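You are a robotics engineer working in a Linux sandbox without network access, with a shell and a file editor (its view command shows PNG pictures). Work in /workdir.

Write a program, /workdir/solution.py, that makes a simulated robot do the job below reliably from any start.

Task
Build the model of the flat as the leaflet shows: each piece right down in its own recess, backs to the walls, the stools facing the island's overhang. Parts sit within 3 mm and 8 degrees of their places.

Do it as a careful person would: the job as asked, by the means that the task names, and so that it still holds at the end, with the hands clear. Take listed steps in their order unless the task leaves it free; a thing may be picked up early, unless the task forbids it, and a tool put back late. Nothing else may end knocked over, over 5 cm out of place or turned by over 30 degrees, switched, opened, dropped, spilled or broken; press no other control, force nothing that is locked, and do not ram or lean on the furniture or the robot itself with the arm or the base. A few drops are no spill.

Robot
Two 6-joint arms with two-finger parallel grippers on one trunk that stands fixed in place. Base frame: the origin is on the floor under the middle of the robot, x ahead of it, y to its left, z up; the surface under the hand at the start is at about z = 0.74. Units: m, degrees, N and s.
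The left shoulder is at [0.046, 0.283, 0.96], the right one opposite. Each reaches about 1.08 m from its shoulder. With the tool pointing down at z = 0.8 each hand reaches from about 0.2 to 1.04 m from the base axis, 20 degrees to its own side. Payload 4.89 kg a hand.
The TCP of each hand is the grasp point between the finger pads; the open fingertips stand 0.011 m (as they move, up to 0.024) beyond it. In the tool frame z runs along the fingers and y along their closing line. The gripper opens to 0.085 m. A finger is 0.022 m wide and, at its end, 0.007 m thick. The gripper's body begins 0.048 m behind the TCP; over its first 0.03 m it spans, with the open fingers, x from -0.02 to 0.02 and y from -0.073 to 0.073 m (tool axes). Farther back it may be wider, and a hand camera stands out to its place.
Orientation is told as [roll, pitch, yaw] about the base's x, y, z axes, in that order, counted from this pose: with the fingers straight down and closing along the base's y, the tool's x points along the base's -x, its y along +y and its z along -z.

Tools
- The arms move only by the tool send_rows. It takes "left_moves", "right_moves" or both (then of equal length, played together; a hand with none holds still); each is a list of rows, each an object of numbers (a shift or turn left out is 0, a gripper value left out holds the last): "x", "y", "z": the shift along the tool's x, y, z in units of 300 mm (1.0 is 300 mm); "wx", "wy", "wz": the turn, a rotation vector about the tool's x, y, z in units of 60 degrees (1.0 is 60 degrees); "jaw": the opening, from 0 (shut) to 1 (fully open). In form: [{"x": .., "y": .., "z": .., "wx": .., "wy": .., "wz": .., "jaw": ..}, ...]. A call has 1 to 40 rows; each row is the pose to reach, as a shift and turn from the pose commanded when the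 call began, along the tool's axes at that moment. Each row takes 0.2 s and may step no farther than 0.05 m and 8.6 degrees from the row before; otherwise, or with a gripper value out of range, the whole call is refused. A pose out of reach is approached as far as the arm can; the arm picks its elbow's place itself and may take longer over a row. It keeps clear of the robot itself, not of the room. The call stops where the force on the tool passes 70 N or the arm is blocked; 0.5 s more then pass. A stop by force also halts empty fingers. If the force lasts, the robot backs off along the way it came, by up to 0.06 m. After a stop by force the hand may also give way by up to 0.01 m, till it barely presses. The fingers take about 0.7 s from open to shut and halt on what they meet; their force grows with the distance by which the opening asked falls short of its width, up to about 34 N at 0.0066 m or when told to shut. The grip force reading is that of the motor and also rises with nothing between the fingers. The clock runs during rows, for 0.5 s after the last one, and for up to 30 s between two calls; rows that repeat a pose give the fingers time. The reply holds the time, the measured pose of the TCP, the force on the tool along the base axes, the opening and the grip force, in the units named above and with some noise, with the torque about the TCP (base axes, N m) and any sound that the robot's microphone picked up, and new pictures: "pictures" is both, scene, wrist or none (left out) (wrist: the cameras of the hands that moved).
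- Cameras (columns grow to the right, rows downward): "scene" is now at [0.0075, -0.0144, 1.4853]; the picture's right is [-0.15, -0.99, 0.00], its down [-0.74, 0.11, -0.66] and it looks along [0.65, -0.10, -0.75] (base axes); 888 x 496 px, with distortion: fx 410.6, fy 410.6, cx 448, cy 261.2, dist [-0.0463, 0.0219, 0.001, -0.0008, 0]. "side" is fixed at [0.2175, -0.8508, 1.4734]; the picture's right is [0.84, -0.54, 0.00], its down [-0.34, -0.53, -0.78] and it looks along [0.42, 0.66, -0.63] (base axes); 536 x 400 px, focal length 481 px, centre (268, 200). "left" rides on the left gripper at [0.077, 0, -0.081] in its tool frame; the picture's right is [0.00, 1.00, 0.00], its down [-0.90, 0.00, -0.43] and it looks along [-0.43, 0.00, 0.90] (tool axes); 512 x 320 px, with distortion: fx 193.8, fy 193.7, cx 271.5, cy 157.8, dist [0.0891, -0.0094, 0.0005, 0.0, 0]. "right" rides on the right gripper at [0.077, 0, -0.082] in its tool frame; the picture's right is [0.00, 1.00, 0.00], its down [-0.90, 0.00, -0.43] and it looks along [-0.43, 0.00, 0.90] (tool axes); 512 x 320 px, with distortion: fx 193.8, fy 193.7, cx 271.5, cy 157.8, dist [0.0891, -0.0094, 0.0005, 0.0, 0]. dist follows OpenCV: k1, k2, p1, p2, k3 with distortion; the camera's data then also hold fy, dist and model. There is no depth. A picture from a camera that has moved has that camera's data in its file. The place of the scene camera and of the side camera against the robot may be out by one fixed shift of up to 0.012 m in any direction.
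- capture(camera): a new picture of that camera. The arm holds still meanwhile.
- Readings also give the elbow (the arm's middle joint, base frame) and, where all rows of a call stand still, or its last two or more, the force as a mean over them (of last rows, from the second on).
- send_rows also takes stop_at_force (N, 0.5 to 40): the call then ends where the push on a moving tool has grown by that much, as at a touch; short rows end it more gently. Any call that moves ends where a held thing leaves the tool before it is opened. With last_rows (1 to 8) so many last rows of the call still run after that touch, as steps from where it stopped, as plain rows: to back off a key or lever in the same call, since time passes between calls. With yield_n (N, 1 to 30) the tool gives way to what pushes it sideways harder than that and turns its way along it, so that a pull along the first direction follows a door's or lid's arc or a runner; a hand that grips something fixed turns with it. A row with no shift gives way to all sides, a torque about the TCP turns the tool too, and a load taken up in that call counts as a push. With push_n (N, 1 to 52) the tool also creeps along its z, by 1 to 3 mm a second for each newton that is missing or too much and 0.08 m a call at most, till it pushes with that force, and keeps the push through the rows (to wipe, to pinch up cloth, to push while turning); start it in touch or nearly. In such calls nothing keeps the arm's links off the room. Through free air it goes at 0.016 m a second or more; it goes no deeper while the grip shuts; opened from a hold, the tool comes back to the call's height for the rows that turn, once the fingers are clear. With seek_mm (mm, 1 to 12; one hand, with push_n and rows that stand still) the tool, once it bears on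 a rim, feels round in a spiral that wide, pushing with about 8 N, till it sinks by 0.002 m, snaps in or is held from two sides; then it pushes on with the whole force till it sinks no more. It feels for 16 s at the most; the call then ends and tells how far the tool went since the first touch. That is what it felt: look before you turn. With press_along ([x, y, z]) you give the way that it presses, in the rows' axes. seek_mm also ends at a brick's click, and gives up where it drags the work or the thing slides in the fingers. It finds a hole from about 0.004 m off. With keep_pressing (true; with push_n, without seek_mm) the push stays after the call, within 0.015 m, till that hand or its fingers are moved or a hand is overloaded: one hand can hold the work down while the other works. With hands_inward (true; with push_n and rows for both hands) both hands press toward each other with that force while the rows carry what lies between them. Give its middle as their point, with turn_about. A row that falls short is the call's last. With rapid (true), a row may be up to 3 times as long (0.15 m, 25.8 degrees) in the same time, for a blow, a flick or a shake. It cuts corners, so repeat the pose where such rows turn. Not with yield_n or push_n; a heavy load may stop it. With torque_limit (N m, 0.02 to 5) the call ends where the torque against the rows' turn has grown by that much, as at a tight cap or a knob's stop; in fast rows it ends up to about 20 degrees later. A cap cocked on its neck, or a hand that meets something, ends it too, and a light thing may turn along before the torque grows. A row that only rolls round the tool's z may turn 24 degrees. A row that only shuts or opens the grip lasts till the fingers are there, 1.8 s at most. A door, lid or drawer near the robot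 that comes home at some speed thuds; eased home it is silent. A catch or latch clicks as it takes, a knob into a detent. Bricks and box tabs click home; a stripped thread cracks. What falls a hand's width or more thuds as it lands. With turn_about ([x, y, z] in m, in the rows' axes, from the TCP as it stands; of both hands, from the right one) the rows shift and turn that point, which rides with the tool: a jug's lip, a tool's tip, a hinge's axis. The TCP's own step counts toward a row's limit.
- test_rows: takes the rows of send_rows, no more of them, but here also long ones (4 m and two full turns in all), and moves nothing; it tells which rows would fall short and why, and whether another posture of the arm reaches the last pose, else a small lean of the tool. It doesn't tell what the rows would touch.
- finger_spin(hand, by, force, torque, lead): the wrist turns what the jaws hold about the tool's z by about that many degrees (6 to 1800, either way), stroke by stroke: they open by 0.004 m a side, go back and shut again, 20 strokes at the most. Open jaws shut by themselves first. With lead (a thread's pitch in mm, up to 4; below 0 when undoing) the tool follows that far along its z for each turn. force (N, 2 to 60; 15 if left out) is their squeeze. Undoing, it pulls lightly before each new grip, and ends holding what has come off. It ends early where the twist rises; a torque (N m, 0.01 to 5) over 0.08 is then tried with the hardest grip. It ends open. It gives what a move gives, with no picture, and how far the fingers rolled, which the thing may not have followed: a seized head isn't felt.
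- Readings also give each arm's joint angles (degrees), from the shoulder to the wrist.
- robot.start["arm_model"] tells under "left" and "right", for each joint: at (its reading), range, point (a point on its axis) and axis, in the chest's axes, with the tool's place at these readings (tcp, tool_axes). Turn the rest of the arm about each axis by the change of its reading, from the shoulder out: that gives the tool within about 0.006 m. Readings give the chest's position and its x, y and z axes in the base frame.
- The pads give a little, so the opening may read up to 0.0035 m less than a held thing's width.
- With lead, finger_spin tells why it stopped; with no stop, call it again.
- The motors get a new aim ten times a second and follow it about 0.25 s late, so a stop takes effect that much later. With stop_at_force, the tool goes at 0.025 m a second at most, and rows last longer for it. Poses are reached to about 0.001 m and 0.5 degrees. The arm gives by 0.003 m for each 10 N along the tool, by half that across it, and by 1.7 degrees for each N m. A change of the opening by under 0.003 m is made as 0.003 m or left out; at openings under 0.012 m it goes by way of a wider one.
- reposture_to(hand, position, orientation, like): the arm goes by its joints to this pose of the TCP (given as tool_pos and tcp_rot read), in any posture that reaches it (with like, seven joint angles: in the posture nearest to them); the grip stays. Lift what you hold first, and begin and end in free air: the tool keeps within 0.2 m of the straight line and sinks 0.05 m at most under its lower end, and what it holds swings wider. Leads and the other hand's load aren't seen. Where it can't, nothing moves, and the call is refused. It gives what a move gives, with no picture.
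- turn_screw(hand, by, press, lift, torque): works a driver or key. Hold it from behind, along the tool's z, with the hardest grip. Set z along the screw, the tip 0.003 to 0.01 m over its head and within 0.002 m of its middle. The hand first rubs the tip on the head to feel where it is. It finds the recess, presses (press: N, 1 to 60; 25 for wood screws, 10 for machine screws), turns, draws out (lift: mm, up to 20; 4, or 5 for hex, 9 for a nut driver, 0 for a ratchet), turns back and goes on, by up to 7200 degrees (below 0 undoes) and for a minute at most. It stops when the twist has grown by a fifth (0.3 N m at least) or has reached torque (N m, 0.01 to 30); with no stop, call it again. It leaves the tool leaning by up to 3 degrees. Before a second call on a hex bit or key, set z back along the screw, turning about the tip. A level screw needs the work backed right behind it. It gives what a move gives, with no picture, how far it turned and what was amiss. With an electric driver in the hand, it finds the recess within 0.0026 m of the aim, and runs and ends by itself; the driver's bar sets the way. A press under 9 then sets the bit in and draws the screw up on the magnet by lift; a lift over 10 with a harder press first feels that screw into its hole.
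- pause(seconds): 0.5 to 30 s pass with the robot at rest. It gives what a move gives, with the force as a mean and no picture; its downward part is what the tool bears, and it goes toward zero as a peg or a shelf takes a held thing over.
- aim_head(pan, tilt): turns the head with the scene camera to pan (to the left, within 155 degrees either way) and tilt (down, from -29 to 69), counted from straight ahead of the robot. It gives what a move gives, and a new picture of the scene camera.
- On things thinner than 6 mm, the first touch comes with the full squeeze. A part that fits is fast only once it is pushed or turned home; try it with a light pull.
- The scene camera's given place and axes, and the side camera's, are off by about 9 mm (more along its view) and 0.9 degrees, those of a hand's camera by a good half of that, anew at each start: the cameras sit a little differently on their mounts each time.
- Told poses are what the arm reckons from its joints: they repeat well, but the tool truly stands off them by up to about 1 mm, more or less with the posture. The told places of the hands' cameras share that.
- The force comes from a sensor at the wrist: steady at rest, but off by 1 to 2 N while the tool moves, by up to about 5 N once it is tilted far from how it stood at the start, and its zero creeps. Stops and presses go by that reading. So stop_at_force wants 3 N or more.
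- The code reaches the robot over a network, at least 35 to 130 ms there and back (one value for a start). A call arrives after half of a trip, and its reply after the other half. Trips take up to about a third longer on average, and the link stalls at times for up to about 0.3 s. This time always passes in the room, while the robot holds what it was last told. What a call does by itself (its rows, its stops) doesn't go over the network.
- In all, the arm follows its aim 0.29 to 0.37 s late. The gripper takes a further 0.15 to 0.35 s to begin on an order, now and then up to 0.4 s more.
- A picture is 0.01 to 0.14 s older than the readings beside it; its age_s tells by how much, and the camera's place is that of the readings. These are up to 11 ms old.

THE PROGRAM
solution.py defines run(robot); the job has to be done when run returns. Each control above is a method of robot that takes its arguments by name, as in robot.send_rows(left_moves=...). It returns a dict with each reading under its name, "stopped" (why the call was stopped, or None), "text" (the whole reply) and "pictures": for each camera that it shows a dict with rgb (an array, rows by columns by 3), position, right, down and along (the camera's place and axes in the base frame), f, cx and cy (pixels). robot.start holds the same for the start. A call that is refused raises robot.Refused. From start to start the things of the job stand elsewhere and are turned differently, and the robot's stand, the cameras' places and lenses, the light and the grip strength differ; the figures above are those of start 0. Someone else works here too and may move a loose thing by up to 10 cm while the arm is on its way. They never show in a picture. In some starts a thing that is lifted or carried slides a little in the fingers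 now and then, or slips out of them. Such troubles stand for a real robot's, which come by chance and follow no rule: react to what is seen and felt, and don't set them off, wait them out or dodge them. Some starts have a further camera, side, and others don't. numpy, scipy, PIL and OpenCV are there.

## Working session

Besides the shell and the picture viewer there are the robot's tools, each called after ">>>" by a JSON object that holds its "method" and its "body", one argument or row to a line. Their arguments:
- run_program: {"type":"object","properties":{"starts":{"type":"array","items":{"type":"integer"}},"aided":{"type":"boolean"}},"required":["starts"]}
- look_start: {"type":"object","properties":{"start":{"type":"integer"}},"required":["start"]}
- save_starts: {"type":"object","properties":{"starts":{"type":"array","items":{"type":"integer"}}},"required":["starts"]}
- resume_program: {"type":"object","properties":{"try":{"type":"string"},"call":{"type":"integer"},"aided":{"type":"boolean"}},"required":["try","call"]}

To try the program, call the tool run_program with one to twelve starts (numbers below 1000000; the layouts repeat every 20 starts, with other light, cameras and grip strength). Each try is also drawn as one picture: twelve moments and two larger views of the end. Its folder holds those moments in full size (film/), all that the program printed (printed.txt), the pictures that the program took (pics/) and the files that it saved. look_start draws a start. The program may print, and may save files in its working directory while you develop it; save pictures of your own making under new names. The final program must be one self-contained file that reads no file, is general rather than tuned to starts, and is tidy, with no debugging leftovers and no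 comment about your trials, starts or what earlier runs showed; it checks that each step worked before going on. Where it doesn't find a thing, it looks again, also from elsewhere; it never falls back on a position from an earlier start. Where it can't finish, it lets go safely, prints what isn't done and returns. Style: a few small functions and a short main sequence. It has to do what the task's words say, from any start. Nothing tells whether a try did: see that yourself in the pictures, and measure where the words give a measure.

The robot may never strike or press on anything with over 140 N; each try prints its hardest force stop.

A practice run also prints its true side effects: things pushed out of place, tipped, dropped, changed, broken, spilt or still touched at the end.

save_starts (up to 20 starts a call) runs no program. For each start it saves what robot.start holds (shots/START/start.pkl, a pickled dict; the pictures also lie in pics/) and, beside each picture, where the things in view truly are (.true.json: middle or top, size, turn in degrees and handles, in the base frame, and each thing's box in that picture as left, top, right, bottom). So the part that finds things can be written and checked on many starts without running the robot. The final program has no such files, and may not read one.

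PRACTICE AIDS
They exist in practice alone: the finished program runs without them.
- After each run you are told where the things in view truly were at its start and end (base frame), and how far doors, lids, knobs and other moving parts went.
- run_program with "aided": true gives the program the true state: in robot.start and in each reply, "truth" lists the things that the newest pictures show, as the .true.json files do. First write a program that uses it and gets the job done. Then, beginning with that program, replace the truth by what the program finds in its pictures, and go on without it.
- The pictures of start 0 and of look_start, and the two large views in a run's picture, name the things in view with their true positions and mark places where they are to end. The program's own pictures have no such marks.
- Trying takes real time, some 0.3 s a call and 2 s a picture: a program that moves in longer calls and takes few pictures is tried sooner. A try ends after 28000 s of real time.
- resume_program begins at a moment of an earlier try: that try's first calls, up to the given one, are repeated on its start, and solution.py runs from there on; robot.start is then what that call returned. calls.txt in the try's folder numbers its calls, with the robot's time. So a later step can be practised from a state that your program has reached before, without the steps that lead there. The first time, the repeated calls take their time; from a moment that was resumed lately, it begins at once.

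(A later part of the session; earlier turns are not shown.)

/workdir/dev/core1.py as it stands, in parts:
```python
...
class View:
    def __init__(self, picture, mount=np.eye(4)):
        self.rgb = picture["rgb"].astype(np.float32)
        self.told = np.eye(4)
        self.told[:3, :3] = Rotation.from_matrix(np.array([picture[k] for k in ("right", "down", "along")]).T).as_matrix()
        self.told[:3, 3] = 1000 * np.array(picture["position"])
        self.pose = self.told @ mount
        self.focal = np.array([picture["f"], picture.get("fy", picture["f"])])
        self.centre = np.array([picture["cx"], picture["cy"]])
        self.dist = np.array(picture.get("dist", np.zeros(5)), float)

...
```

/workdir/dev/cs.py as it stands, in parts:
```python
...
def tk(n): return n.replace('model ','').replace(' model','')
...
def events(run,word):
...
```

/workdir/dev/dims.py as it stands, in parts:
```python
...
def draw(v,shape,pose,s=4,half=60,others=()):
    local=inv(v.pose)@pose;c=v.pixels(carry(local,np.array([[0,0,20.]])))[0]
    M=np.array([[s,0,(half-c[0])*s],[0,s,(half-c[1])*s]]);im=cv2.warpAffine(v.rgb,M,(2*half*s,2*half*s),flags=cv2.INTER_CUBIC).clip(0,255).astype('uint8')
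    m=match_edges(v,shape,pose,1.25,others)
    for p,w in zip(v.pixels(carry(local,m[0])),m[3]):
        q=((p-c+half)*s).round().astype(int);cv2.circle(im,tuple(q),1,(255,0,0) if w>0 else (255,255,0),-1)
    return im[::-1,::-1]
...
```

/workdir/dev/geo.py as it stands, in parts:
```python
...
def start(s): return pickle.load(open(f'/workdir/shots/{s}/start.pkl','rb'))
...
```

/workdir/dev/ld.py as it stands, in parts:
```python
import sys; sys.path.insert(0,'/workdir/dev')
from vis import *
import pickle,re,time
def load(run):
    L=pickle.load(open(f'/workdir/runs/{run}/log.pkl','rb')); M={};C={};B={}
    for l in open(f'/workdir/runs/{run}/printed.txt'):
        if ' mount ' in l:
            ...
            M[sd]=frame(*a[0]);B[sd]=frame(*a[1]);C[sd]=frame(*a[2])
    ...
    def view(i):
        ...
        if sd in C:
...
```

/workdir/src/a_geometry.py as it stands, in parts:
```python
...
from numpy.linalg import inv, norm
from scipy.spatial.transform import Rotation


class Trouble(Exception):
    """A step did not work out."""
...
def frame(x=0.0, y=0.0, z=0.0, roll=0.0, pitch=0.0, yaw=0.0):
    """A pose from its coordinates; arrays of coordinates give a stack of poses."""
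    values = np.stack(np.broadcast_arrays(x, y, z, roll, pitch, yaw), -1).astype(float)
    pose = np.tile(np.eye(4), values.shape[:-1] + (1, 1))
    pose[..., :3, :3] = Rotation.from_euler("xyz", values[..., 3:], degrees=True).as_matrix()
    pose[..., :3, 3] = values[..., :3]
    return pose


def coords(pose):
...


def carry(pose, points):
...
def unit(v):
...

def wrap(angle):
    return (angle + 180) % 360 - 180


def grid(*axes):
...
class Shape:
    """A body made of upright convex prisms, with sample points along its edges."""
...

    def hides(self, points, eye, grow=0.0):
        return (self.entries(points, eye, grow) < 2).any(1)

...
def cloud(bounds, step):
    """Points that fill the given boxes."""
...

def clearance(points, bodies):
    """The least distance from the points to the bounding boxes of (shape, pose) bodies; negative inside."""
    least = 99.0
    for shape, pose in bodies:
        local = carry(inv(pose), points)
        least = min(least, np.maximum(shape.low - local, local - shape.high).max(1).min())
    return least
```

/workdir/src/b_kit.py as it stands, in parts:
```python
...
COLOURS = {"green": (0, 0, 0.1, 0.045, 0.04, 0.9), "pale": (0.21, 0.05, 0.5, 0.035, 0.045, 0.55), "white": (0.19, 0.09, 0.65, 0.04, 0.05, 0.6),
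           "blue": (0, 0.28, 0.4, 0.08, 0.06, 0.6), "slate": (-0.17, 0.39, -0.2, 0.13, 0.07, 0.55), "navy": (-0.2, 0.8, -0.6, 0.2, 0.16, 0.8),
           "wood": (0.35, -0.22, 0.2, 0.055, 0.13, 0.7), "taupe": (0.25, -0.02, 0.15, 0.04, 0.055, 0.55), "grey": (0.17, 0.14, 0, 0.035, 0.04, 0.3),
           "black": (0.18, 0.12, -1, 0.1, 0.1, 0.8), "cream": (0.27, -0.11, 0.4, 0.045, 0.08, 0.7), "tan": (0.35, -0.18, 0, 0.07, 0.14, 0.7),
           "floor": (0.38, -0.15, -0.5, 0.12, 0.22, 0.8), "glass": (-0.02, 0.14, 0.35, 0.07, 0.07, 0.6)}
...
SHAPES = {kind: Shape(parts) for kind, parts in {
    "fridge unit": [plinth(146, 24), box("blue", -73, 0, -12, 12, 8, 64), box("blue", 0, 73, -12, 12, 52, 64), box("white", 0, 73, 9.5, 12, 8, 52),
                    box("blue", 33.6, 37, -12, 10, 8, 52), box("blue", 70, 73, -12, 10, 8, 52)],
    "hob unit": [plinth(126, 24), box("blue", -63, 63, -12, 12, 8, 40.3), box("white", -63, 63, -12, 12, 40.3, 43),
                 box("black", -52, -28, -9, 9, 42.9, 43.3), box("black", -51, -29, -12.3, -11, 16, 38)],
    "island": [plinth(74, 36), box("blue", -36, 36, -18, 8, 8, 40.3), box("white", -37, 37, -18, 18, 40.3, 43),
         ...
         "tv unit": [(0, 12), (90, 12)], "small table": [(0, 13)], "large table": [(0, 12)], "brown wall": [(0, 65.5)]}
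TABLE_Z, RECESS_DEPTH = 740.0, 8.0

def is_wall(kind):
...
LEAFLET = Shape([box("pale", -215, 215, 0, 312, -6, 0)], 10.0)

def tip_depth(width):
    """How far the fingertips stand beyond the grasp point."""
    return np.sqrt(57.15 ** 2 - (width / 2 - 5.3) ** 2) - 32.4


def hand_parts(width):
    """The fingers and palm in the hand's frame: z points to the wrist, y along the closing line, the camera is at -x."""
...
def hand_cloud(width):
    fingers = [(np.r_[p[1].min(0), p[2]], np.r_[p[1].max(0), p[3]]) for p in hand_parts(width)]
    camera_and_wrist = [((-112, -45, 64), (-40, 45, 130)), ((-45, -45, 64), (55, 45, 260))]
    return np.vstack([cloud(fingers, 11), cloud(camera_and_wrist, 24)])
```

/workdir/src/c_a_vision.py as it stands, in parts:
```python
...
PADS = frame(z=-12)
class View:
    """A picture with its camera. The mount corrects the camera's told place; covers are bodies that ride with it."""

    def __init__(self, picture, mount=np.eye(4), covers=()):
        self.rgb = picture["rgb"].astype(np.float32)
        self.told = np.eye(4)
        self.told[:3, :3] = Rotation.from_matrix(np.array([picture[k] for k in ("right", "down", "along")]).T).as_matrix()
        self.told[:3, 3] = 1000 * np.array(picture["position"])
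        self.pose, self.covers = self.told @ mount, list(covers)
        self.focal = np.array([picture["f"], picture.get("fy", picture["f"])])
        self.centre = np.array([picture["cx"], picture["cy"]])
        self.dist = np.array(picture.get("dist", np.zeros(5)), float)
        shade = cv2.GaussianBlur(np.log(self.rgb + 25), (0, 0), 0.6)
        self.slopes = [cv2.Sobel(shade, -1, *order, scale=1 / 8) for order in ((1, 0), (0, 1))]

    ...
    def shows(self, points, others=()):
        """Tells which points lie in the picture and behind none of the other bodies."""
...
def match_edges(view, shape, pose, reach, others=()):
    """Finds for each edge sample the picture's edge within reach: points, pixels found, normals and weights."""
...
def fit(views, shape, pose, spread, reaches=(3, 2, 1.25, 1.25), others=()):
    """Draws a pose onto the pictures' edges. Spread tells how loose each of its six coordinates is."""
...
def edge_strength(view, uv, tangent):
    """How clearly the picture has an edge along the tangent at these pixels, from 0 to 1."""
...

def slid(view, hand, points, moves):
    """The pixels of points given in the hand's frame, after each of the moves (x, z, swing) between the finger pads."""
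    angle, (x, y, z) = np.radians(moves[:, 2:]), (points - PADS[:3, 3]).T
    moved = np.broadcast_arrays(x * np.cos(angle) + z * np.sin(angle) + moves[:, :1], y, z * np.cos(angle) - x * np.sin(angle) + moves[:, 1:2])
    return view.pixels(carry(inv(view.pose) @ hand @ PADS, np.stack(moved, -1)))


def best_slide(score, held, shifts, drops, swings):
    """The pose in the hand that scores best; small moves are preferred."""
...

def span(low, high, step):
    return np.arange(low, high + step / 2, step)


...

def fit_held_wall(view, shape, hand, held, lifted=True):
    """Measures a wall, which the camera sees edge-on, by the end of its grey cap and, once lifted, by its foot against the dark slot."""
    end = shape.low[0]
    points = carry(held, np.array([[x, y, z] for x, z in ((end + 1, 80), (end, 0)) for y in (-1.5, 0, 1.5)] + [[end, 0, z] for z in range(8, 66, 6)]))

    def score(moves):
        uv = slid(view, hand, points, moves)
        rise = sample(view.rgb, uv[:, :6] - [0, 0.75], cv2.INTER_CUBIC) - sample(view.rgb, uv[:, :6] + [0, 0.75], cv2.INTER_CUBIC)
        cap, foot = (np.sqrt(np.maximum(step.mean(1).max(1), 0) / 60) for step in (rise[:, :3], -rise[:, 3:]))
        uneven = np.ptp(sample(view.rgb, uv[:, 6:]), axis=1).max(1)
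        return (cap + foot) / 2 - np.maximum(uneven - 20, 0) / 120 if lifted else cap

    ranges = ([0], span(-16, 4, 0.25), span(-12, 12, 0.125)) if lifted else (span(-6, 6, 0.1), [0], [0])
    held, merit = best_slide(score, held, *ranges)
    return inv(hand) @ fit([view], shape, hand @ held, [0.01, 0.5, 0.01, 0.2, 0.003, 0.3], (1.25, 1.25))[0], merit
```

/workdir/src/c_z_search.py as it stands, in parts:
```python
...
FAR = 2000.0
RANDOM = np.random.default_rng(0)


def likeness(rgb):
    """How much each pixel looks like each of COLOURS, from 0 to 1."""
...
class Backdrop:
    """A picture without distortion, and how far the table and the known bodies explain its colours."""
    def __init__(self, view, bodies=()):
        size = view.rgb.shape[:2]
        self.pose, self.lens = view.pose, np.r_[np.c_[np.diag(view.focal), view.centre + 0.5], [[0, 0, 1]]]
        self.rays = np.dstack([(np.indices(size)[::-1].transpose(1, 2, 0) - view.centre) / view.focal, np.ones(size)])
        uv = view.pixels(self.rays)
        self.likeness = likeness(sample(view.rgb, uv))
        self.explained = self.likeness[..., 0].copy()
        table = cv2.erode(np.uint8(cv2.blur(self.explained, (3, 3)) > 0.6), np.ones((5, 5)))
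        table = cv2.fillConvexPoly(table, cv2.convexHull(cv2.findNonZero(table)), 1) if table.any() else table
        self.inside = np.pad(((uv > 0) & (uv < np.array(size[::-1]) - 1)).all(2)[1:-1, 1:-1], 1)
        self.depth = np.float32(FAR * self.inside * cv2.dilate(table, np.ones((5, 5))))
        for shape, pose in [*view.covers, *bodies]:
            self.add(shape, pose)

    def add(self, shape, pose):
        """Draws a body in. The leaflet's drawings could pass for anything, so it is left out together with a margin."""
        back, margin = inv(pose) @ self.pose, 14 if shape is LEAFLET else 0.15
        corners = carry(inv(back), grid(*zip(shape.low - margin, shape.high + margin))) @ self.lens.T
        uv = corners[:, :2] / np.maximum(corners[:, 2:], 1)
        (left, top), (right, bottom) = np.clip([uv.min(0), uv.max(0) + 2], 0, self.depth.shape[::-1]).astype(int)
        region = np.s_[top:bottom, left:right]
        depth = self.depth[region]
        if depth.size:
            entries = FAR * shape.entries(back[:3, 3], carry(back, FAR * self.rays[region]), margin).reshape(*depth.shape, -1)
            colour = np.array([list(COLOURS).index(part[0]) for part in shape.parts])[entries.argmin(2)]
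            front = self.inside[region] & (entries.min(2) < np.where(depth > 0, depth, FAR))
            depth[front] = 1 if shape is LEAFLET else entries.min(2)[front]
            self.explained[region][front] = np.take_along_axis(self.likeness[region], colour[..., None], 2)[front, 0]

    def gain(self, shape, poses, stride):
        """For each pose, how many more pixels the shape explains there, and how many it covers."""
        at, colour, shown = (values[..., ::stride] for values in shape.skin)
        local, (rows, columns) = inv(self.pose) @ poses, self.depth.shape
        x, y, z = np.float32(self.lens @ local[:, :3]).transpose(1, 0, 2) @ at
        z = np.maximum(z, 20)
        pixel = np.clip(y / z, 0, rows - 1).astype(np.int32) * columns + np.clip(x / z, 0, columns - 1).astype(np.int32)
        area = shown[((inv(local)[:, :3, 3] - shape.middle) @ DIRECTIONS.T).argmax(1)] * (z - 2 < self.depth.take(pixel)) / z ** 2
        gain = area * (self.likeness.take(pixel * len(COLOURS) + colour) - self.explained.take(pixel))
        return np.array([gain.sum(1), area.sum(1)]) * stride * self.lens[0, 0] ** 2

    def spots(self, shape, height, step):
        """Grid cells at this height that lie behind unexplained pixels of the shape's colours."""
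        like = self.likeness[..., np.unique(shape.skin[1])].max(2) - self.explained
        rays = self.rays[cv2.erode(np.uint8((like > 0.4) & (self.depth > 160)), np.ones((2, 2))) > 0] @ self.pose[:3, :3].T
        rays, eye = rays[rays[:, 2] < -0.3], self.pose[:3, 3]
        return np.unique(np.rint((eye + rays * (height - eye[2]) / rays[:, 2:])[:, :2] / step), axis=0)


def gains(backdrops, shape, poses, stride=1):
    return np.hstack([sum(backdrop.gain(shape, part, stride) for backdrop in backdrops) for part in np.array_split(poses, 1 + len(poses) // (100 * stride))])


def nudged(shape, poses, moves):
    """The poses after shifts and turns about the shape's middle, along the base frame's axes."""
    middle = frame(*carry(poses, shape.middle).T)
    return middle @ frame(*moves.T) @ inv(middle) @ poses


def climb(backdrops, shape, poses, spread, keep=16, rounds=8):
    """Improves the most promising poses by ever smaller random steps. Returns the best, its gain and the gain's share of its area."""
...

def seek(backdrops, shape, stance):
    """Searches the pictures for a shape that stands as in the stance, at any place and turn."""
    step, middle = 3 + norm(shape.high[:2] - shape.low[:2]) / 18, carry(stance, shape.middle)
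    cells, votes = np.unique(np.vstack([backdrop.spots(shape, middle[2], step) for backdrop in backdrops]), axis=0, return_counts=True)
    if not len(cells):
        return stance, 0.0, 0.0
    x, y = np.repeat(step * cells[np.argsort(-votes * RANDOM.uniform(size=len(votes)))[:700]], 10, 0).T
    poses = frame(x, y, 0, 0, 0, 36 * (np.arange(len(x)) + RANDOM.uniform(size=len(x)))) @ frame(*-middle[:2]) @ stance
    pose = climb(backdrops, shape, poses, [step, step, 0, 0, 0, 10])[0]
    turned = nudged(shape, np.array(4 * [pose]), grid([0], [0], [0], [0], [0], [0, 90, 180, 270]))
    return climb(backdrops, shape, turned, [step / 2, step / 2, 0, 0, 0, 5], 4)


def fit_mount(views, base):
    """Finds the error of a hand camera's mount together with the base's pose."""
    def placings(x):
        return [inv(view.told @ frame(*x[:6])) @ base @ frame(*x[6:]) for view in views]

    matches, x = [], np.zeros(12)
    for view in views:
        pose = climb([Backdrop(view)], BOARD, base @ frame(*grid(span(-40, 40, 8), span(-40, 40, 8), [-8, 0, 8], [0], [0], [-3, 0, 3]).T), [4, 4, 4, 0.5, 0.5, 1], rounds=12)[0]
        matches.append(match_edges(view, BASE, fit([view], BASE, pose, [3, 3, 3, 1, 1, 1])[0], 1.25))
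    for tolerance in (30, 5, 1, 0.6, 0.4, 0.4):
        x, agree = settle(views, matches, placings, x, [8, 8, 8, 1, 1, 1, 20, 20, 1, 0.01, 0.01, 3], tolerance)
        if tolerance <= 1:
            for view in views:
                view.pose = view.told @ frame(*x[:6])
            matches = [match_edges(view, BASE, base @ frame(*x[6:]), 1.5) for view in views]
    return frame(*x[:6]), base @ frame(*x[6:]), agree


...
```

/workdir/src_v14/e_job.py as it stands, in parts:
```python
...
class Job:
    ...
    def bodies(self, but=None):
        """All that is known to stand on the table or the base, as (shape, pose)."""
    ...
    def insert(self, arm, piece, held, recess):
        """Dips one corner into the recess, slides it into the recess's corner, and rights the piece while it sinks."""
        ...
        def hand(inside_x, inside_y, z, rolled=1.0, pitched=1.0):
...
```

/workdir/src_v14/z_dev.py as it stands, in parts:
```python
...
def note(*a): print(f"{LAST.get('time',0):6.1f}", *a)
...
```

```bash
cd /workdir; dev/go <<'E'
from cs import *
first=True
for s in (1,2,4,5,6,7,8,9):
    run=f'014_start{s}'; L,view,B,M=load(run)
    ev=sorted(events(run,'shut')+events(run,'held'),key=lambda e:e[0]); o=[]
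    for i,kind,l in ev:
        v=view(i); T=[t for t in L[i]['truth'] if tk(t['name'])==kind]
        if not T: continue
        t=min(T,key=lambda t:norm(np.array(t['centre'])*1000-v.hand[:3,3]))
        if t.get('tilt',0)>1 and first and ' held ' in l: print(t); first=False
        c=carry(inv(v.hand),np.array(t['centre'])*1000.)
        if ' shut ' in l: c0=c; o.append(f'\n  {kind[:6]}:' if 0 else f'|{kind[:5]}')
        else:
            d=c-c0; tilt=t.get('tilt',0)-np.degrees(np.arccos(min(1,v.hand[2,2])))
            o.append('.' if norm(d)<1.6 and abs(t.get('tilt',0))<1.5 else f'#{i}({d[0]:.0f},{d[2]:.0f},{t.get("tilt",0):.0f})')
    print(s,' '.join(o))
E
```

```text
{'name': 'model stool', 'centre': [0.741, -0.167, 0.797], 'size': [0.018, 0.018, 0.044], 'yaw': -2.0, 'tilt': 3, 'foot_top_z': [0.774, 0.819]}
1 |fridg . #13(1,0,0) |hob u . . |islan |stool #30(1,0,0) #31(1,0,3) |stool #36(0,0,0) |sofa #43(1,0,0) #44(1,0,0) |tv un |small . . . #58(1,-0,3) #59(0,-0,2) #60(1,-0,1) |large . #66(1,-0,1) |panel . . |marbl #77(1,-0,0) #78(1,0,6) |blue  . .
2 |fridg #12(2,-0,1) #13(1,0,0) |hob u #18(2,-1,0) #19(2,-1,1) |islan #24(-91,-118,0) #25(-89,-38,0) |stool . #31(-0,0,2) |stool #36(1,-0,0) #37(1,0,1) #38(2,-0,1) #39(1,-0,1) #40(1,-0,3) #41(1,-0,2)
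4 |fridg #12(2,-0,1) #13(2,-0,1) |hob u . . |islan #24(0,0,0) . |stool #30(2,0,1) #31(2,1,3) |stool #36(-2,-0,0) #37(-2,0,1) |sofa . . |tv un . . |small . . |large . #61(1,-0,2) |panel . . |marbl . . |blue  |windo #84(0,-1,0) #85(0,0,0) |balco . . |cream #102(-2,-3,4) #103(-2,-4,0)
5 |fridg #12(2,-0,0) #13(2,-0,1) |hob u #18(1,-0,0) . |islan #24(-1,1,0) . |stool . #31(0,0,9) |stool . #37(0,0,2) |sofa . . |tv un #48(-2,-0,0) #49(-2,-1,0) |small . #55(1,-0,1) |large . #61(2,-1,4) |panel . . |marbl . . |blue  #78(-2,-0,0) #79(-2,-0,1) |windo . #85(1,0,2) |balco #90(-2,0,0) . |cream . .
6 |fridg . #13(-1,1,0) |hob u #18(1,-0,0) #19(2,-0,0) |islan #24(3,1,0) #25(3,0,0) |stool #30(-2,1,0) #31(-2,-0,2) |stool #36(-1,0,1) #37(-2,1,2) |sofa |tv un . . |small . #55(0,-1,3) |large . #61(1,0,3) |panel . . |marbl . . |windo #82(2,0,0) #83(1,-1,4) |balco . . |cream #102(-3,-3,4) #103(-2,-3,5) #104(-2,-2,2) #105(-2,-2,2) . .
7 |fridg . . |hob u #18(2,1,0) #19(2,1,7) #20(2,1,6) #21(2,0,7) #22(2,1,6) #23(2,1,6)
8 |fridg #12(2,-0,0) #13(3,-0,0) |hob u . . |islan #24(-2,1,0) #25(-2,0,0) |stool #30(-1,-0,0) #31(-1,-0,7) |stool #36(-3,-0,0) #37(-3,0,1) #38(-3,-0,8) #39(-3,0,10) #40(-4,-0,10) #41(-3,-1,10)
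9 |fridg #12(1,-0,1) #13(1,0,0) #14(2,-0,0) #15(1,1,7) #16(3,1,0) #17(3,1,3)
```

```bash
cd /workdir; dev/go <<'E'
S=geo.start(0)
for k,v in S['arm_model']['right'].items():
    if k=='joints':
        for j in v: print(j)
    else: print(k,v)
for s in range(20):
    S=geo.start(s); print(s,np.round(S['left_tool_pos'],2),np.round(S['right_tool_pos'],2),S['right_tcp_rot'],S['chest position'],S['arm_model']['right']['joints'][0]['point'] if 'joints' in S['arm_model']['right'] else '')
E
grep -h -i "short\|posture" runs/*/printed.txt | cut -c1-300 | sort | uniq | head
```

```text
at [11.59, 2.37, 0.0, 95.82, 98.21, 89.99, 11.6]
range [[-170.0, 170.0], [-95.0, 112.0], [0.0, 0.0], [2.0, 164.0], [-66.0, 273.0], [-170.0, 170.0], [-175.0, 175.0]]
point [[0.06, -0.42, 0.0], [0.0323, -0.2848, 0.0], [0.0323, -0.2848, 0.0], [0.0758, -0.4096, 0.4246], [0.4559, -0.3317, 0.3688], [0.4304, -0.2073, 0.3688], [0.5284, -0.1871, 0.2688]]
axis [[0.0, 0.0, 1.0], [-0.2009, 0.9796, 0.0], [0.0, 0.0, 0.0], [-0.2009, 0.9796, 0.0], [0.2009, -0.9796, 0.0], [-0.9796, -0.2009, -0.0004], [0.0004, 0.0002, -1.0]]
slides [False, False, False, False, False, False, False]
tcp [0.5284, -0.1871, 0.1268]
tool_axes [[-1.0, 0.0002, -0.0004], [0.0002, 1.0, 0.0002], [0.0004, 0.0002, -1.0]]
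0 [0.62 0.23 1.04] [ 0.53 -0.19  1.09] [0.0, 0.0, 0.0] [0.0001, -0.0001, 0.9599] 
1 [0.58 0.26 1.04] [ 0.58 -0.18  1.04] [0.0, 0.0, 0.0] [0.0002, 0.0, 0.9601] 
2 [0.65 0.31 1.05] [ 0.64 -0.2   1.02] [0.0, 0.0, 0.0] [-0.0, -0.0, 0.9599] 
3 [0.64 0.21 1.08] [ 0.53 -0.38  0.98] [0.0, 0.0, 0.1] [0.0001, -0.0001, 0.9599] 
4 [0.66 0.21 1.06] [ 0.66 -0.46  0.99] [0.0, -0.1, 0.0] [-0.0001, 0.0001, 0.9601] 
5 [0.55 0.09 1.04] [ 0.6  -0.5   0.98] [0.0, 0.0, 0.0] [-0.0001, -0.0002, 0.9599] 
6 [0.58 0.33 1.08] [ 0.63 -0.26  1.09] [0.0, 0.0, 0.0] [-0.0001, -0.0001, 0.9601] 
7 [0.67 0.28 1.04] [ 0.67 -0.34  1.06] [0.0, 0.0, 0.1] [0.0, -0.0, 0.96] 
8 [0.54 0.15 1.07] [ 0.61 -0.46  1.01] [0.0, 0.0, 0.1] [0.0002, -0.0002, 0.96] 
9 [0.65 0.32 1.05] [ 0.62 -0.3   1.09] [0.0, 0.0, 0.0] [-0.0, 0.0001, 0.9598] 
10 [0.53 0.17 1.03] [ 0.71 -0.27  1.  ] [0.0, 0.0, 0.0] [-0.0001, -0.0001, 0.9599] 
11 [0.56 0.04 1.04] [ 0.49 -0.45  1.07] [0.0, 0.0, 0.0] [-0.0001, 0.0001, 0.9601] 
12 [0.55 0.28 1.09] [ 0.63 -0.13  0.99] [0.0, 0.1, -0.1] [0.0, -0.0, 0.96] 
13 [0.49 0.36 1.05] [ 0.55 -0.13  1.05] [0.0, 0.0, 0.0] [-0.0002, -0.0001, 0.9599] 
14 [0.57 0.45 0.99] [ 0.61 -0.19  1.01] [0.0, 0.0, 0.0] [-0.0, -0.0002, 0.9599] 
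15 [0.6  0.14 1.08] [ 0.51 -0.33  1.08] [0.0, 0.0, 0.0] [0.0, 0.0001, 0.96] 
16 [0.49 0.39 1.01] [ 0.62 -0.08  1.01] [-0.1, 0.0, 0.0] [0.0002, -0.0, 0.9601] 
17 [0.59 0.38 0.99] [ 0.58 -0.16  1.04] [-0.1, -0.1, 0.0] [0.0, 0.0, 0.9599] 
18 [0.58 0.17 1.02] [ 0.52 -0.22  1.09] [0.0, 0.0, 0.0] [-0.0, 0.0001, 0.9601] 
19 [0.58 0.31 1.02] [ 0.67 -0.33  1.04] [0.0, 0.0, 0.1] [-0.0001, 0.0, 0.96] 
    raise Trouble(f"the {self.side} arm fell short")
 424.0 TROUBLE blue wall the right arm fell short
<run_path>.Trouble: the left arm fell short
{'stopped': None, 'text': 'right hand would fall short: row 1 (row 1: joint 3 at its end (1 is at the shoulder); short by 0.596 m and 0.0 degrees; no clear posture reaches the last pose from here)', 'right hand would fall short': 'row 1 (row 1: joint 3 at its end (1 is at the shoulder); short by 0.5
{'stopped': None, 'text': 'right hand would fall short: row 2 (row 2: joint 6 at its end (1 is at the shoulder); short by 0.002 m and 48.0 degrees; another posture of the arm reaches the last pose)', 'right hand would fall short': 'row 2 (row 2: joint 6 at its end (1 is at the shoulder); short by 0.
```

```bash
cd /workdir; python - <<'E'
p='src/a_geometry.py'; s=open(p).read()
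s=s.replace('''Rotation.from_euler("xyz", values[..., 3:], degrees=True).as_matrix()''','''Rotation.from_euler("xyz", values[..., 3:].reshape(-1, 3), degrees=True).as_matrix().reshape(pose[..., :3, :3].shape)''')
s=s.replace('''def wrap(angle):''','''def tilt(pose):
    return np.degrees(np.arccos(np.clip(pose[..., 2, 2], -1, 1)))


def at_height(pose, z):
    return frame(z=z - pose[..., 2, 3]) @ pose


def span(low, high, step):
    return np.arange(low, high + step / 2, step)


def wrap(angle):''')
s=s.replace("from scipy.spatial.transform import Rotation\n","from scipy.spatial import ConvexHull\nfrom scipy.spatial.transform import Rotation\n\nRANDOM = np.random.default_rng(0)\n")
s=s.replace('''    def hides(self''','''    def gap(self, points):
        """About how far each point lies outside the bounding box; negative inside."""
        return np.maximum(self.low - points, points - self.high).max(-1)

    def hides(self''')
a=s.index('def clearance'); s=s[:a]+'''def clearance(points, bodies):
    """The least gap between the points and (shape, pose) bodies."""
    return min((shape.gap(carry(inv(pose), points)).min() for shape, pose in bodies), default=99.0)


'''
open(p,'w').write(s)

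p='src/b_kit.py'; s=open(p).read()
s=s.replace("TABLE_Z, RECESS_DEPTH = 740.0, 8.0","TABLE_Z, BASE_Z, RACKED_Z, RECESS_DEPTH = 740.0, 762.0, 752.0, 8.0")
s=s.replace('''def tip_depth''','''def loaded(rack, slots):
    """A rack together with the walls that stand in it, given as {kind: y}."""
    lift = RACKED_Z - TABLE_Z
    return Shape(rack.parts + [(colour, outline + [0, y], z0 + lift, z1 + lift, 0) for kind, y in slots.items() for colour, outline, z0, z1, _ in SHAPES[kind].parts], 6.0)


def tip_depth''')
s=s.replace('''((-45, -45, 64), (55, 45, 260))]''','''((-45, -45, 64), (55, 45, 180)), ((-60, -60, 180), (60, 60, 300))]''')
open(p,'w').write(s)

p='src/c_a_vision.py'; s=open(p).read()
a=s.index('def span('); b=s.index('def fit_held_wall')
s=s[:a]+'''class Tracing:
    """A held piece's edges just as the picture taken at the grasp shows them, in the frame of the finger pads."""

    def __init__(self, view, shape, held):
        local = inv(view.pose) @ view.hand @ held
        at, found, normal, weight, length = match_edges(view, shape, view.hand @ held, 1.5)
        clear = weight > 0.3 * length
        at, found, normal, weight = carry(local, at[clear]), found[clear], normal[clear], weight[clear]
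        scale = at[:, 2:] / view.focal[0] * [1, 1, 0]
        at += np.insert(found - view.pixels(at), 2, 0, 1) * scale
        self.tangent, self.weight, back = normal[:, ::-1] * [1, -1], weight, inv(view.hand @ PADS) @ view.pose
        self.at, self.along = carry(back, at), (2 * weight[:, None] * np.insert(self.tangent, 2, 0, 1) * scale) @ back[:3, :3].T

    def outline(self, eye):
        return self.at, self.along, np.zeros(len(self.at), bool)


def fit_held(grasp, view, shape, held, others):
    """Measures furniture that may have slid and swung between the fingers since the picture taken at the grasp."""
    tracing, pads = Tracing(grasp, shape, held), view.hand @ PADS
    weight = tracing.weight * view.shows(carry(pads, tracing.at), others)

    def score(moves):
        return edge_strength(view, slid(view, carry(PADS, tracing.at), moves), tracing.tangent) @ weight / (weight.sum() + 1)

    unmoved = fit([view], tracing, pads, [0.01, 0.3, 0.01, 0.01, 0.01, 0.3], (1.25,), others)[1]
    guess = best_slide(score, PADS, span(-2, 2, 1), span(-16, 3, 0.5), span(-14, 14, 1))[0]
    pose, agree = fit([view], tracing, view.hand @ guess, [0.2, 0.3, 1, 0.05, 1, 0.3], (1.5, 1.25), others)
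    note("   unmoved", round(unmoved, 2), round(agree, 2), coords(inv(pads) @ pose))
    return (inv(view.hand) @ pose @ inv(PADS) @ held, agree) if agree > unmoved + 0.1 else (held, unmoved)


'''+s[b:]
s=s.replace("def slid(view, hand, points, moves):","def slid(view, points, moves):").replace("inv(view.pose) @ hand @ PADS, np.stack(moved, -1)))","inv(view.pose) @ view.hand @ PADS, np.stack(moved, -1)))")
s=s.replace("def fit_held_wall(view, shape, hand, held, lifted=True):","def fit_held_wall(view, shape, held, lifted=True):")
s=s.replace("    end = shape.low[0]\n","    end = shape.low[0] * np.sign(held[0, 0])\n").replace("((end + 1, 80), (end, 0))","((end - np.sign(end), 80), (end, 0))").replace("uv = slid(view, hand, points, moves)","uv = slid(view, points, moves)")
s=s.replace("return inv(hand) @ fit([view], shape, hand @ held, [0.01","return inv(view.hand) @ fit([view], shape, view.hand @ held, [0.01")
s=s.replace('''    def __init__(self, picture, mount=np.eye(4), covers=()):''','''    def __init__(self, picture, mount=np.eye(4)):''').replace("self.pose, self.covers = self.told @ mount, list(covers)","self.pose, self.hand, self.covers = self.told @ mount, None, []")
open(p,'w').write(s)

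p='src/c_z_search.py'; s=open(p).read()
s=s.replace("RANDOM = np.random.default_rng(0)\n","")
s=s.replace('''        table = cv2.fillConvexPoly(table, cv2.convexHull(cv2.findNonZero(table)), 1) if table.any() else table
''','''        if not table.any():
            raise Trouble("the table does not show")
        self.rim = cv2.convexHull(cv2.findNonZero(table))[:, 0]
        cv2.fillConvexPoly(table, self.rim, 1)
''')
a=s.index('    def add(self'); b=s.index('    def gain(self')
s=s[:a]+'''    def draw(self, shape, pose, margin=0.15):
        """The pixels at which a body would show, its depth there, and how much they look like it."""
        back = inv(pose) @ self.pose
        corners = carry(inv(back), grid(*zip(shape.low - margin, shape.high + margin))) @ self.lens.T
        uv = corners[:, :2] / np.maximum(corners[:, 2:], 1)
        (left, top), (right, bottom) = np.clip([uv.min(0), uv.max(0) + 2], 0, self.depth.shape[::-1]).astype(int)
        v, u = grid(range(top, bottom), range(left, right)).astype(int).T
        entries = FAR * shape.entries(back[:3, 3], carry(back, FAR * self.rays[v, u]), margin)
        colour = np.array([list(COLOURS).index(part[0]) for part in shape.parts])[entries.argmin(1)]
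        front = self.inside[v, u] & (entries.min(1) < np.where(self.depth[v, u] > 0, self.depth[v, u], FAR))
        return (v[front], u[front]), entries.min(1)[front], self.likeness[v, u, colour][front]

    def add(self, shape, pose):
        """Draws a body in. The leaflet's drawings could pass for anything, so it is blanked out together with a margin."""
        pixels, depth, like = self.draw(shape, pose, 14 if shape is LEAFLET else 0.15)
        self.depth[pixels], self.explained[pixels] = 1 if shape is LEAFLET else depth, like

    def floor_points(self, rays, height):
        rays, eye = rays @ self.pose[:3, :3].T, self.pose[:3, 3]
        rays = rays[rays[:, 2] < -0.3]
        return eye + rays * (height - eye[2]) / rays[:, 2:]

'''+s[b:]
a=s.index('        rays = self.rays[cv2.erode'); b=s.index('def gains')
s=s[:a]+'''        rays = self.rays[cv2.erode(np.uint8((like > 0.4) & (self.depth > 160)), np.ones((2, 2))) > 0]
        return np.unique(np.rint(self.floor_points(rays, height)[:, :2] / step), axis=0)


'''+s[b:]
a=s.index('def seek'); b=s.index('def fit_mount')
s=s[:a]+'''def scatter(backdrops, shape, stance, count):
    """Poses as in the stance, turned every way, at the places where the pictures show something of the shape's colours."""
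    step, middle = 3 + norm(shape.high[:2] - shape.low[:2]) / 18, carry(stance, shape.middle)
    cells, votes = np.unique(np.vstack([backdrop.spots(shape, middle[2], step) for backdrop in backdrops]), axis=0, return_counts=True)
    x, y = np.repeat(step * cells[np.argsort(-votes * RANDOM.uniform(size=len(votes)))[:count]] if len(cells) else np.zeros((1, 2)), 10, 0).T
    return frame(x, y, 0, 0, 0, 36 * (np.arange(len(x)) + RANDOM.uniform(size=len(x)))) @ frame(*-middle[:2]) @ stance, step


def seek(backdrops, shape, stance):
    """Searches the pictures for a shape that stands as in the stance."""
    poses, step = scatter(backdrops, shape, stance, 700)
    pose = climb(backdrops, shape, poses, [step, step, 0, 0, 0, 10])[0]
    return climb(backdrops, shape, nudged(shape, pose, grid([0], [0], [0], [0], [0], [0, 90, 180, 270])), [step / 2, step / 2, 0, 0, 0, 5], 4)


'''+s[b:]
s+='''def resting(shape, attitude, height=TABLE_Z):
    """The attitude, raised or lowered so that the shape's lowest corner is at this height."""
    return frame(z=height - carry(attitude, shape.corners)[:, 2].min()) @ attitude


def levelled(shape, pose):
    """The nearest pose in which the shape lies flat on the table, the base or the floor of a recess or slot."""
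    axis = pose[:3, np.abs(pose[2, :3]).argmax()]
    turn = Rotation.from_rotvec(unit(np.cross(axis, [0, 0, axis[2]])) * np.arccos(min(1, abs(axis[2]))))
    pose = nudged(shape, pose, np.r_[0, 0, 0, turn.as_euler("xyz", degrees=True)])
    options = [resting(shape, pose, height) for height in (TABLE_Z, RACKED_Z, BASE_Z - RECESS_DEPTH, BASE_Z)]
    return min(options, key=lambda option: abs(option[2, 3] - pose[2, 3]))


@dataclass
class Sighting:
    pose: np.ndarray
    gain: float
    match: float
    agree: float
    area: float


class Inspection:
    """Close pictures of one piece among the other bodies."""

    def __init__(self, views, shape, others):
        self.views, self.shape, self.others = views, shape, others
        self.backdrops = [Backdrop(view, others) for view in views]

    def judge(self, pose, spread):
        """Fits the pose to the edges, and tells how well colours and edges bear it out."""
        pose, agree = fit(self.views, self.shape, pose, spread, (2, 1.25, 1.25), self.others)
        drawn = [(backdrop, *backdrop.draw(self.shape, pose)) for backdrop in self.backdrops]
        like, before = np.hstack([np.array([like, backdrop.explained[pixels]])[:, backdrop.depth[pixels] > 0] for backdrop, pixels, _, like in drawn])
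        return Sighting(pose, (like - before).sum(), like.sum() / (len(like) + 20), agree, len(like))

    def flat(self, pose):
        up = np.abs(pose[2, :3])
        pose = climb(self.backdrops, self.shape, pose[None], [4, 4, 0, 0, 0, 6], 2)[0]
        return self.judge(pose, np.r_[0.1 + 2 * (1 - up), 0.02 + 3 * up])

    def free(self, pose):
        return self.judge(climb(self.backdrops, self.shape, pose[None], [3, 3, 3, 6, 6, 6], 3, 12)[0], [2, 2, 2, 3, 3, 3])

    def best(self, sightings, bonus=0.0):
        """The sighting that the pictures bear out best; the first has the bonus."""
        area = max(s.area for s in sightings) + 20
        merits = [s.gain / area + 0.4 * s.agree + bonus * (s is sightings[0]) for s in sightings]
        note("      best", *(f"{m:.2f}({s.match:.2f},{s.agree:.2f})" for m, s in zip(merits, sightings)))
        return sightings[int(np.argmax(merits))]

    def near(self, pose, turns):
        flat = self.best([self.flat(turned) for turned in nudged(self.shape, levelled(self.shape, pose), grid([0], [0], [0], [0], [0], turns))])
        return self.best([flat, self.free(flat.pose), self.free(pose)], 0.08)

    def anywhere(self):
        """Searches the whole pictures for the piece in any attitude."""
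        found = []
        for roll, pitch in [(roll, 0) for roll in range(0, 360, 45)] + [(0, 90), (0, -90)]:
            poses = np.vstack([scatter(self.backdrops, self.shape, resting(self.shape, frame(roll=roll, pitch=pitch), z), 250)[0] for z in (TABLE_Z, BASE_Z)])
            pose = climb(self.backdrops, self.shape, poses, [6, 6, 4, 8, 8, 10], 8)[0]
            found += [self.best([self.flat(levelled(self.shape, pose)), self.free(pose)], 0.08)]
        return self.best(found)


'''
s=s.replace("middle = frame(*carry(poses, shape.middle).T)","middle = frame(*carry(poses, shape.middle).T)")
open(p,'w').write(s)
E
cat > src/d_arm.py <<'E'
# ---------------------------------------------------------------- the arms

FLIP = np.array([-1.0, 1, -1])
LENS = frame(-77, 0, 81, 0, -25.5, 0)
HIGH = 885.0


class Arm:
    """One arm. Its pose is that of the hand's frame, which is the base frame's own when the fingers point down."""

    def __init__(self, robot, side):
        self.robot, self.side, self.sign = robot, side, 1 if side == "left" else -1
        self.shoulder = 1000 * np.add(robot.start["chest position"], robot.start["arm_model"][side]["point"][0])
        self.mount, self.camera, self.bias = None, None, np.zeros(3)
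        self.piece, self.held, self.shut_at, self.parked = None, None, None, False
        self.read(robot.start)

    def read(self, reply):
        self.pose = frame(*1000 * np.array(reply[self.side + "_tool_pos"]) + self.bias, *reply[self.side + "_tcp_rot"])
        self.width = 1000 * reply[self.side + "_gripper_width"]

    def send(self, poses, width=None, **options):
        """One call of the robot. Tells whether it was stopped, and raises Trouble if the held piece is gone."""
        steps = inv(self.pose) @ np.array(poses)
        values = np.c_[FLIP * steps[:, :3, 3] / 300, FLIP * Rotation.from_matrix(steps[:, :3, :3]).as_rotvec(degrees=True) / 60]
        jaw = {} if width is None else {"jaw": float(np.clip(width / 85, 0, 1))}
        rows = [dict(zip(("x", "y", "z", "wx", "wy", "wz"), row), **jaw) for row in values.tolist()]
        try:
            reply = self.robot.send_rows(**{self.side + "_moves": rows}, **options)
        except self.robot.Refused as refusal:
            raise Trouble(f"a move of the {self.side} arm was refused: {refusal}")
        self.read(reply)
        if self.piece and ("left the tool" in (reply["stopped"] or "") or self.width < self.shut_at - 4):
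            self.let_fall()
            raise Trouble("it slipped out of the fingers")
        return reply["stopped"]

    def let_fall(self):
        self.piece.pose, self.piece = self.pose @ self.held, None

    def posture(self, poses):
        """The first joint's angle, the last one's, how far the arm is stretched, and the height of the wrist."""
        wrist = carry(poses, np.array([0, 0, 242.0])) - self.shoulder
        pan = np.arctan2(wrist[..., 1], wrist[..., 0]) + self.sign * np.arcsin(np.minimum(1, 133.3 / norm(wrist[..., :2], axis=-1)))
        link = unit(np.cross(np.stack([-np.sin(pan), np.cos(pan), 0 * pan], -1), poses[..., :3, 2]))
        twist = np.arctan2(-(link * poses[..., :3, 1]).sum(-1), (link * poses[..., :3, 0]).sum(-1))
        x, y, z = np.moveaxis(wrist - 100 * link, -1, 0)
        return np.degrees(pan), np.degrees(twist), np.hypot(x * np.cos(pan) + y * np.sin(pan), z), z + self.shoulder[2]

    def overreach(self, poses):
        """By how much the poses lie outside what the arm reaches with ease."""
        pan, twist, stretch, height = self.posture(poses)
        return np.maximum.reduce([0 * pan, np.abs(twist) - 166, stretch - 802, 170 - stretch, 875 - height, -self.sign * pan - 85, tilt(poses) - 75])

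    def reaches(self, poses, height=HIGH + 20):
        """Tells whether the arm reaches the poses, and reaches them raised to the height, too."""
        return self.overreach(poses) + self.overreach(at_height(poses, np.maximum(poses[..., 2, 3], height))) == 0

    def unwound(self, pose):
        """The pose's coordinates, with the yaw counted so that the last joint stays in range between any two of them."""
        pan, twist = self.posture(pose)[:2]
        values = coords(pose)
        values[5] = pan + twist + wrap(values[5] - pan - twist)
        return values

    def path(self, start, end, stride=45):
        a, b = self.unwound(start), self.unwound(end)
        count = int(np.ceil(max(norm((b - a)[:3]) / stride, norm((b - a)[3:]) / 8, 0.5)))
        return list(frame(*np.linspace(a, b, count + 1)[1:].T))

    def move(self, target, width=None, stride=45, hold=1, **options):
        self.follow(self.path(self.pose, target, stride) + [target] * hold, width, **options)

    def follow(self, poses, width=None, **options):
        """Goes through the poses, in calls that each turn the hand by less than half a turn."""
        while len(poses):
            count = np.argmax(np.r_[np.trace(inv(self.pose) @ poses[:40], axis1=1, axis2=2) < 0.1, True])
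            stopped = self.send(poses[:count], width, **options)
            if stopped:
                raise Trouble(f"the {self.side} arm was stopped: {stopped}")
            miss, poses = coords(inv(poses[count - 1]) @ self.pose), poses[count:]
            if norm(miss[:3]) > 6 or norm(miss[3:]) > 4:
                raise Trouble(f"the {self.side} arm fell short")

    def rise(self, by, stride=15):
        self.move(frame(z=by) @ self.pose, stride=stride, hold=0)

    def grip(self, width):
        self.send([self.pose], width)

    def look(self):
        view = View(self.robot.capture(camera=self.side)["pictures"][self.side], np.eye(4) if self.mount is None else self.mount)
        if self.mount is not None:
            self.pose = view.told @ inv(self.camera)
        view.hand, view.covers = self.pose, [(Shape(hand_parts(self.width), 50), self.pose)]
        return view

    def align(self, views):
        """Splits the gap between the hand's readings and its camera's told places into a part that turns with the hand and a fixed one."""
        rows = np.vstack([np.c_[view.hand[:3, :3], np.eye(3)] for view in views] + [0.2 * np.eye(6)[3:]])
        gaps = np.concatenate([(view.told - view.hand)[:3, 3] for view in views] + [np.zeros(3)])
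        self.camera = np.eye(4)
        self.camera[:3, 3], bias = np.split(np.linalg.lstsq(rows, gaps, rcond=None)[0], 2)
        self.camera[:3, :3] = Rotation.from_matrix([(inv(view.hand) @ view.told)[:3, :3] for view in views]).mean().as_matrix()
        self.bias = self.bias + bias
        self.pose = frame(*bias) @ self.pose


def aimed_at(point, yaw, pitch, distance):
    """The hand pose whose camera looks at the point."""
    return frame(*point, 0, pitch, yaw) @ frame(*-(LENS @ frame(z=-distance))[:3, 3])


class Ground:
    """A map of how high the bodies on the table stand, each widened by a margin."""
    CORNER, CELL = np.array([0, -1300]), 2

    def __init__(self, bodies, margin):
        height = np.full((700, 1300), TABLE_Z, np.float32)
        for shape, pose in bodies:
            corners = self.cells(carry(pose, shape.corners))
            cells = grid(*(range(low, high + 1) for low, high in zip(corners.min(0), corners.max(0))))
            starts, ends = (carry(inv(pose), np.insert(self.CORNER + self.CELL * (cells + 0.5), 2, z, 1)) for z in (1200, 700))
            np.maximum.at(height, tuple(cells.T), 1200 - 500 * shape.entries(starts, ends, 0.5).min(1))
        self.height = cv2.dilate(height, cv2.getStructuringElement(cv2.MORPH_ELLIPSE, [1 + 2 * round(margin / self.CELL)] * 2))

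    def cells(self, points):
        return np.clip(((points[..., :2] - self.CORNER) / self.CELL).astype(int), 0, [699, 1299])

    def gap(self, poses, points):
        """For each pose, the least height of the points over the ground."""
        points = carry(np.float32(poses), np.float32(points))
        return (points[..., 2] - self.height[tuple(np.moveaxis(self.cells(points), -1, 0))]).min(-1)


def plan_route(arm, target, ground, table, width):
    """The poses of a way to above the target. A load is kept low and, where that is cheap, over bare table."""
    hand = hand_cloud(width)
    load = carry(arm.held, cloud([(arm.piece.shape.low, arm.piece.shape.high)], 12)) if arm.piece else hand[:1]
    margin, pace = (25, 45) if not arm.piece else (16, 10) if is_wall(arm.piece.kind) else (12, 20)
    points, ends = np.vstack([hand, load]), np.linspace(arm.unwound(arm.pose), arm.unwound(target), 4)

    def trace(knots, shares, points):
        way = np.maximum(0, 1 - np.abs(shares[:, None] - np.arange(4))) @ knots
        needed = way[..., 2] + margin - ground.gap(frame(*np.moveaxis(way, -1, 0)), points)
        way[..., 2] = needed if arm.piece else np.maximum(needed, np.maximum(way[..., 2], HIGH))
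        return way, frame(*np.moveaxis(way, -1, 0))

    def cost(knots):
        way, poses = trace(knots, np.linspace(0, 3, 46), points[::5])
        length = norm(np.diff(way, axis=1), axis=2)
        at = carry(poses, load.mean(0))
        risk = (at[..., 2] - TABLE_Z) / 15 + np.clip(40 - inside(table, at), 0, 80) / 8 if arm.piece else 0 * at[..., 2]
        return (length * (1 + risk[:, 1:])).sum(1) + 200 * arm.overreach(poses).sum(1)

    knots = ends
    for scale in (1, 0.5, 0.2, 0.1):
        trials = knots + RANDOM.normal(size=(60, 4, 6)) * scale * np.linspace(0, 1, 60)[:, None, None] * np.outer([0, 1, 1, 0], np.r_[220, 220, 0, 0, 0, 0.7 * abs(ends[3, 5] - ends[0, 5])])
        trials[..., 5] = np.clip(trials[..., 5], *sorted(ends[[0, 3], 5]))
        knots = trials[cost(trials).argmin()]
    way, poses = trace(knots, np.linspace(0, 3, 400), points)
    steps = np.abs(np.diff(way, axis=0))
    sweep = norm(np.diff(carry(poses, load[::7])[..., :2], axis=0), axis=2).max(1)
    rows = np.r_[0, np.cumsum(np.maximum.reduce([sweep / pace, norm(steps[:, :2], axis=1) / 42, norm(steps[:, 3:], axis=1) / 7.5]))]
    marks = np.r_[0, np.flatnonzero(np.diff(rows.astype(int))), 399]
    way[marks, 2] = [way[before:after + 1, 2].max() for before, after in zip(np.r_[0, marks[:-1]], np.r_[marks[1:], 399])]
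    stations = [arm.pose, *frame(*way[marks].T)]
    return [pose for a, b in zip(stations, stations[1:]) for pose in arm.path(a, b, 25 if arm.piece else 48)]


def inside(table, points):
    """How far the points lie inside the table's rim."""
    return -(points[..., :2] @ table[:, :2].T + table[:, 2]).max(-1)


E
```

```text
(no output)
```

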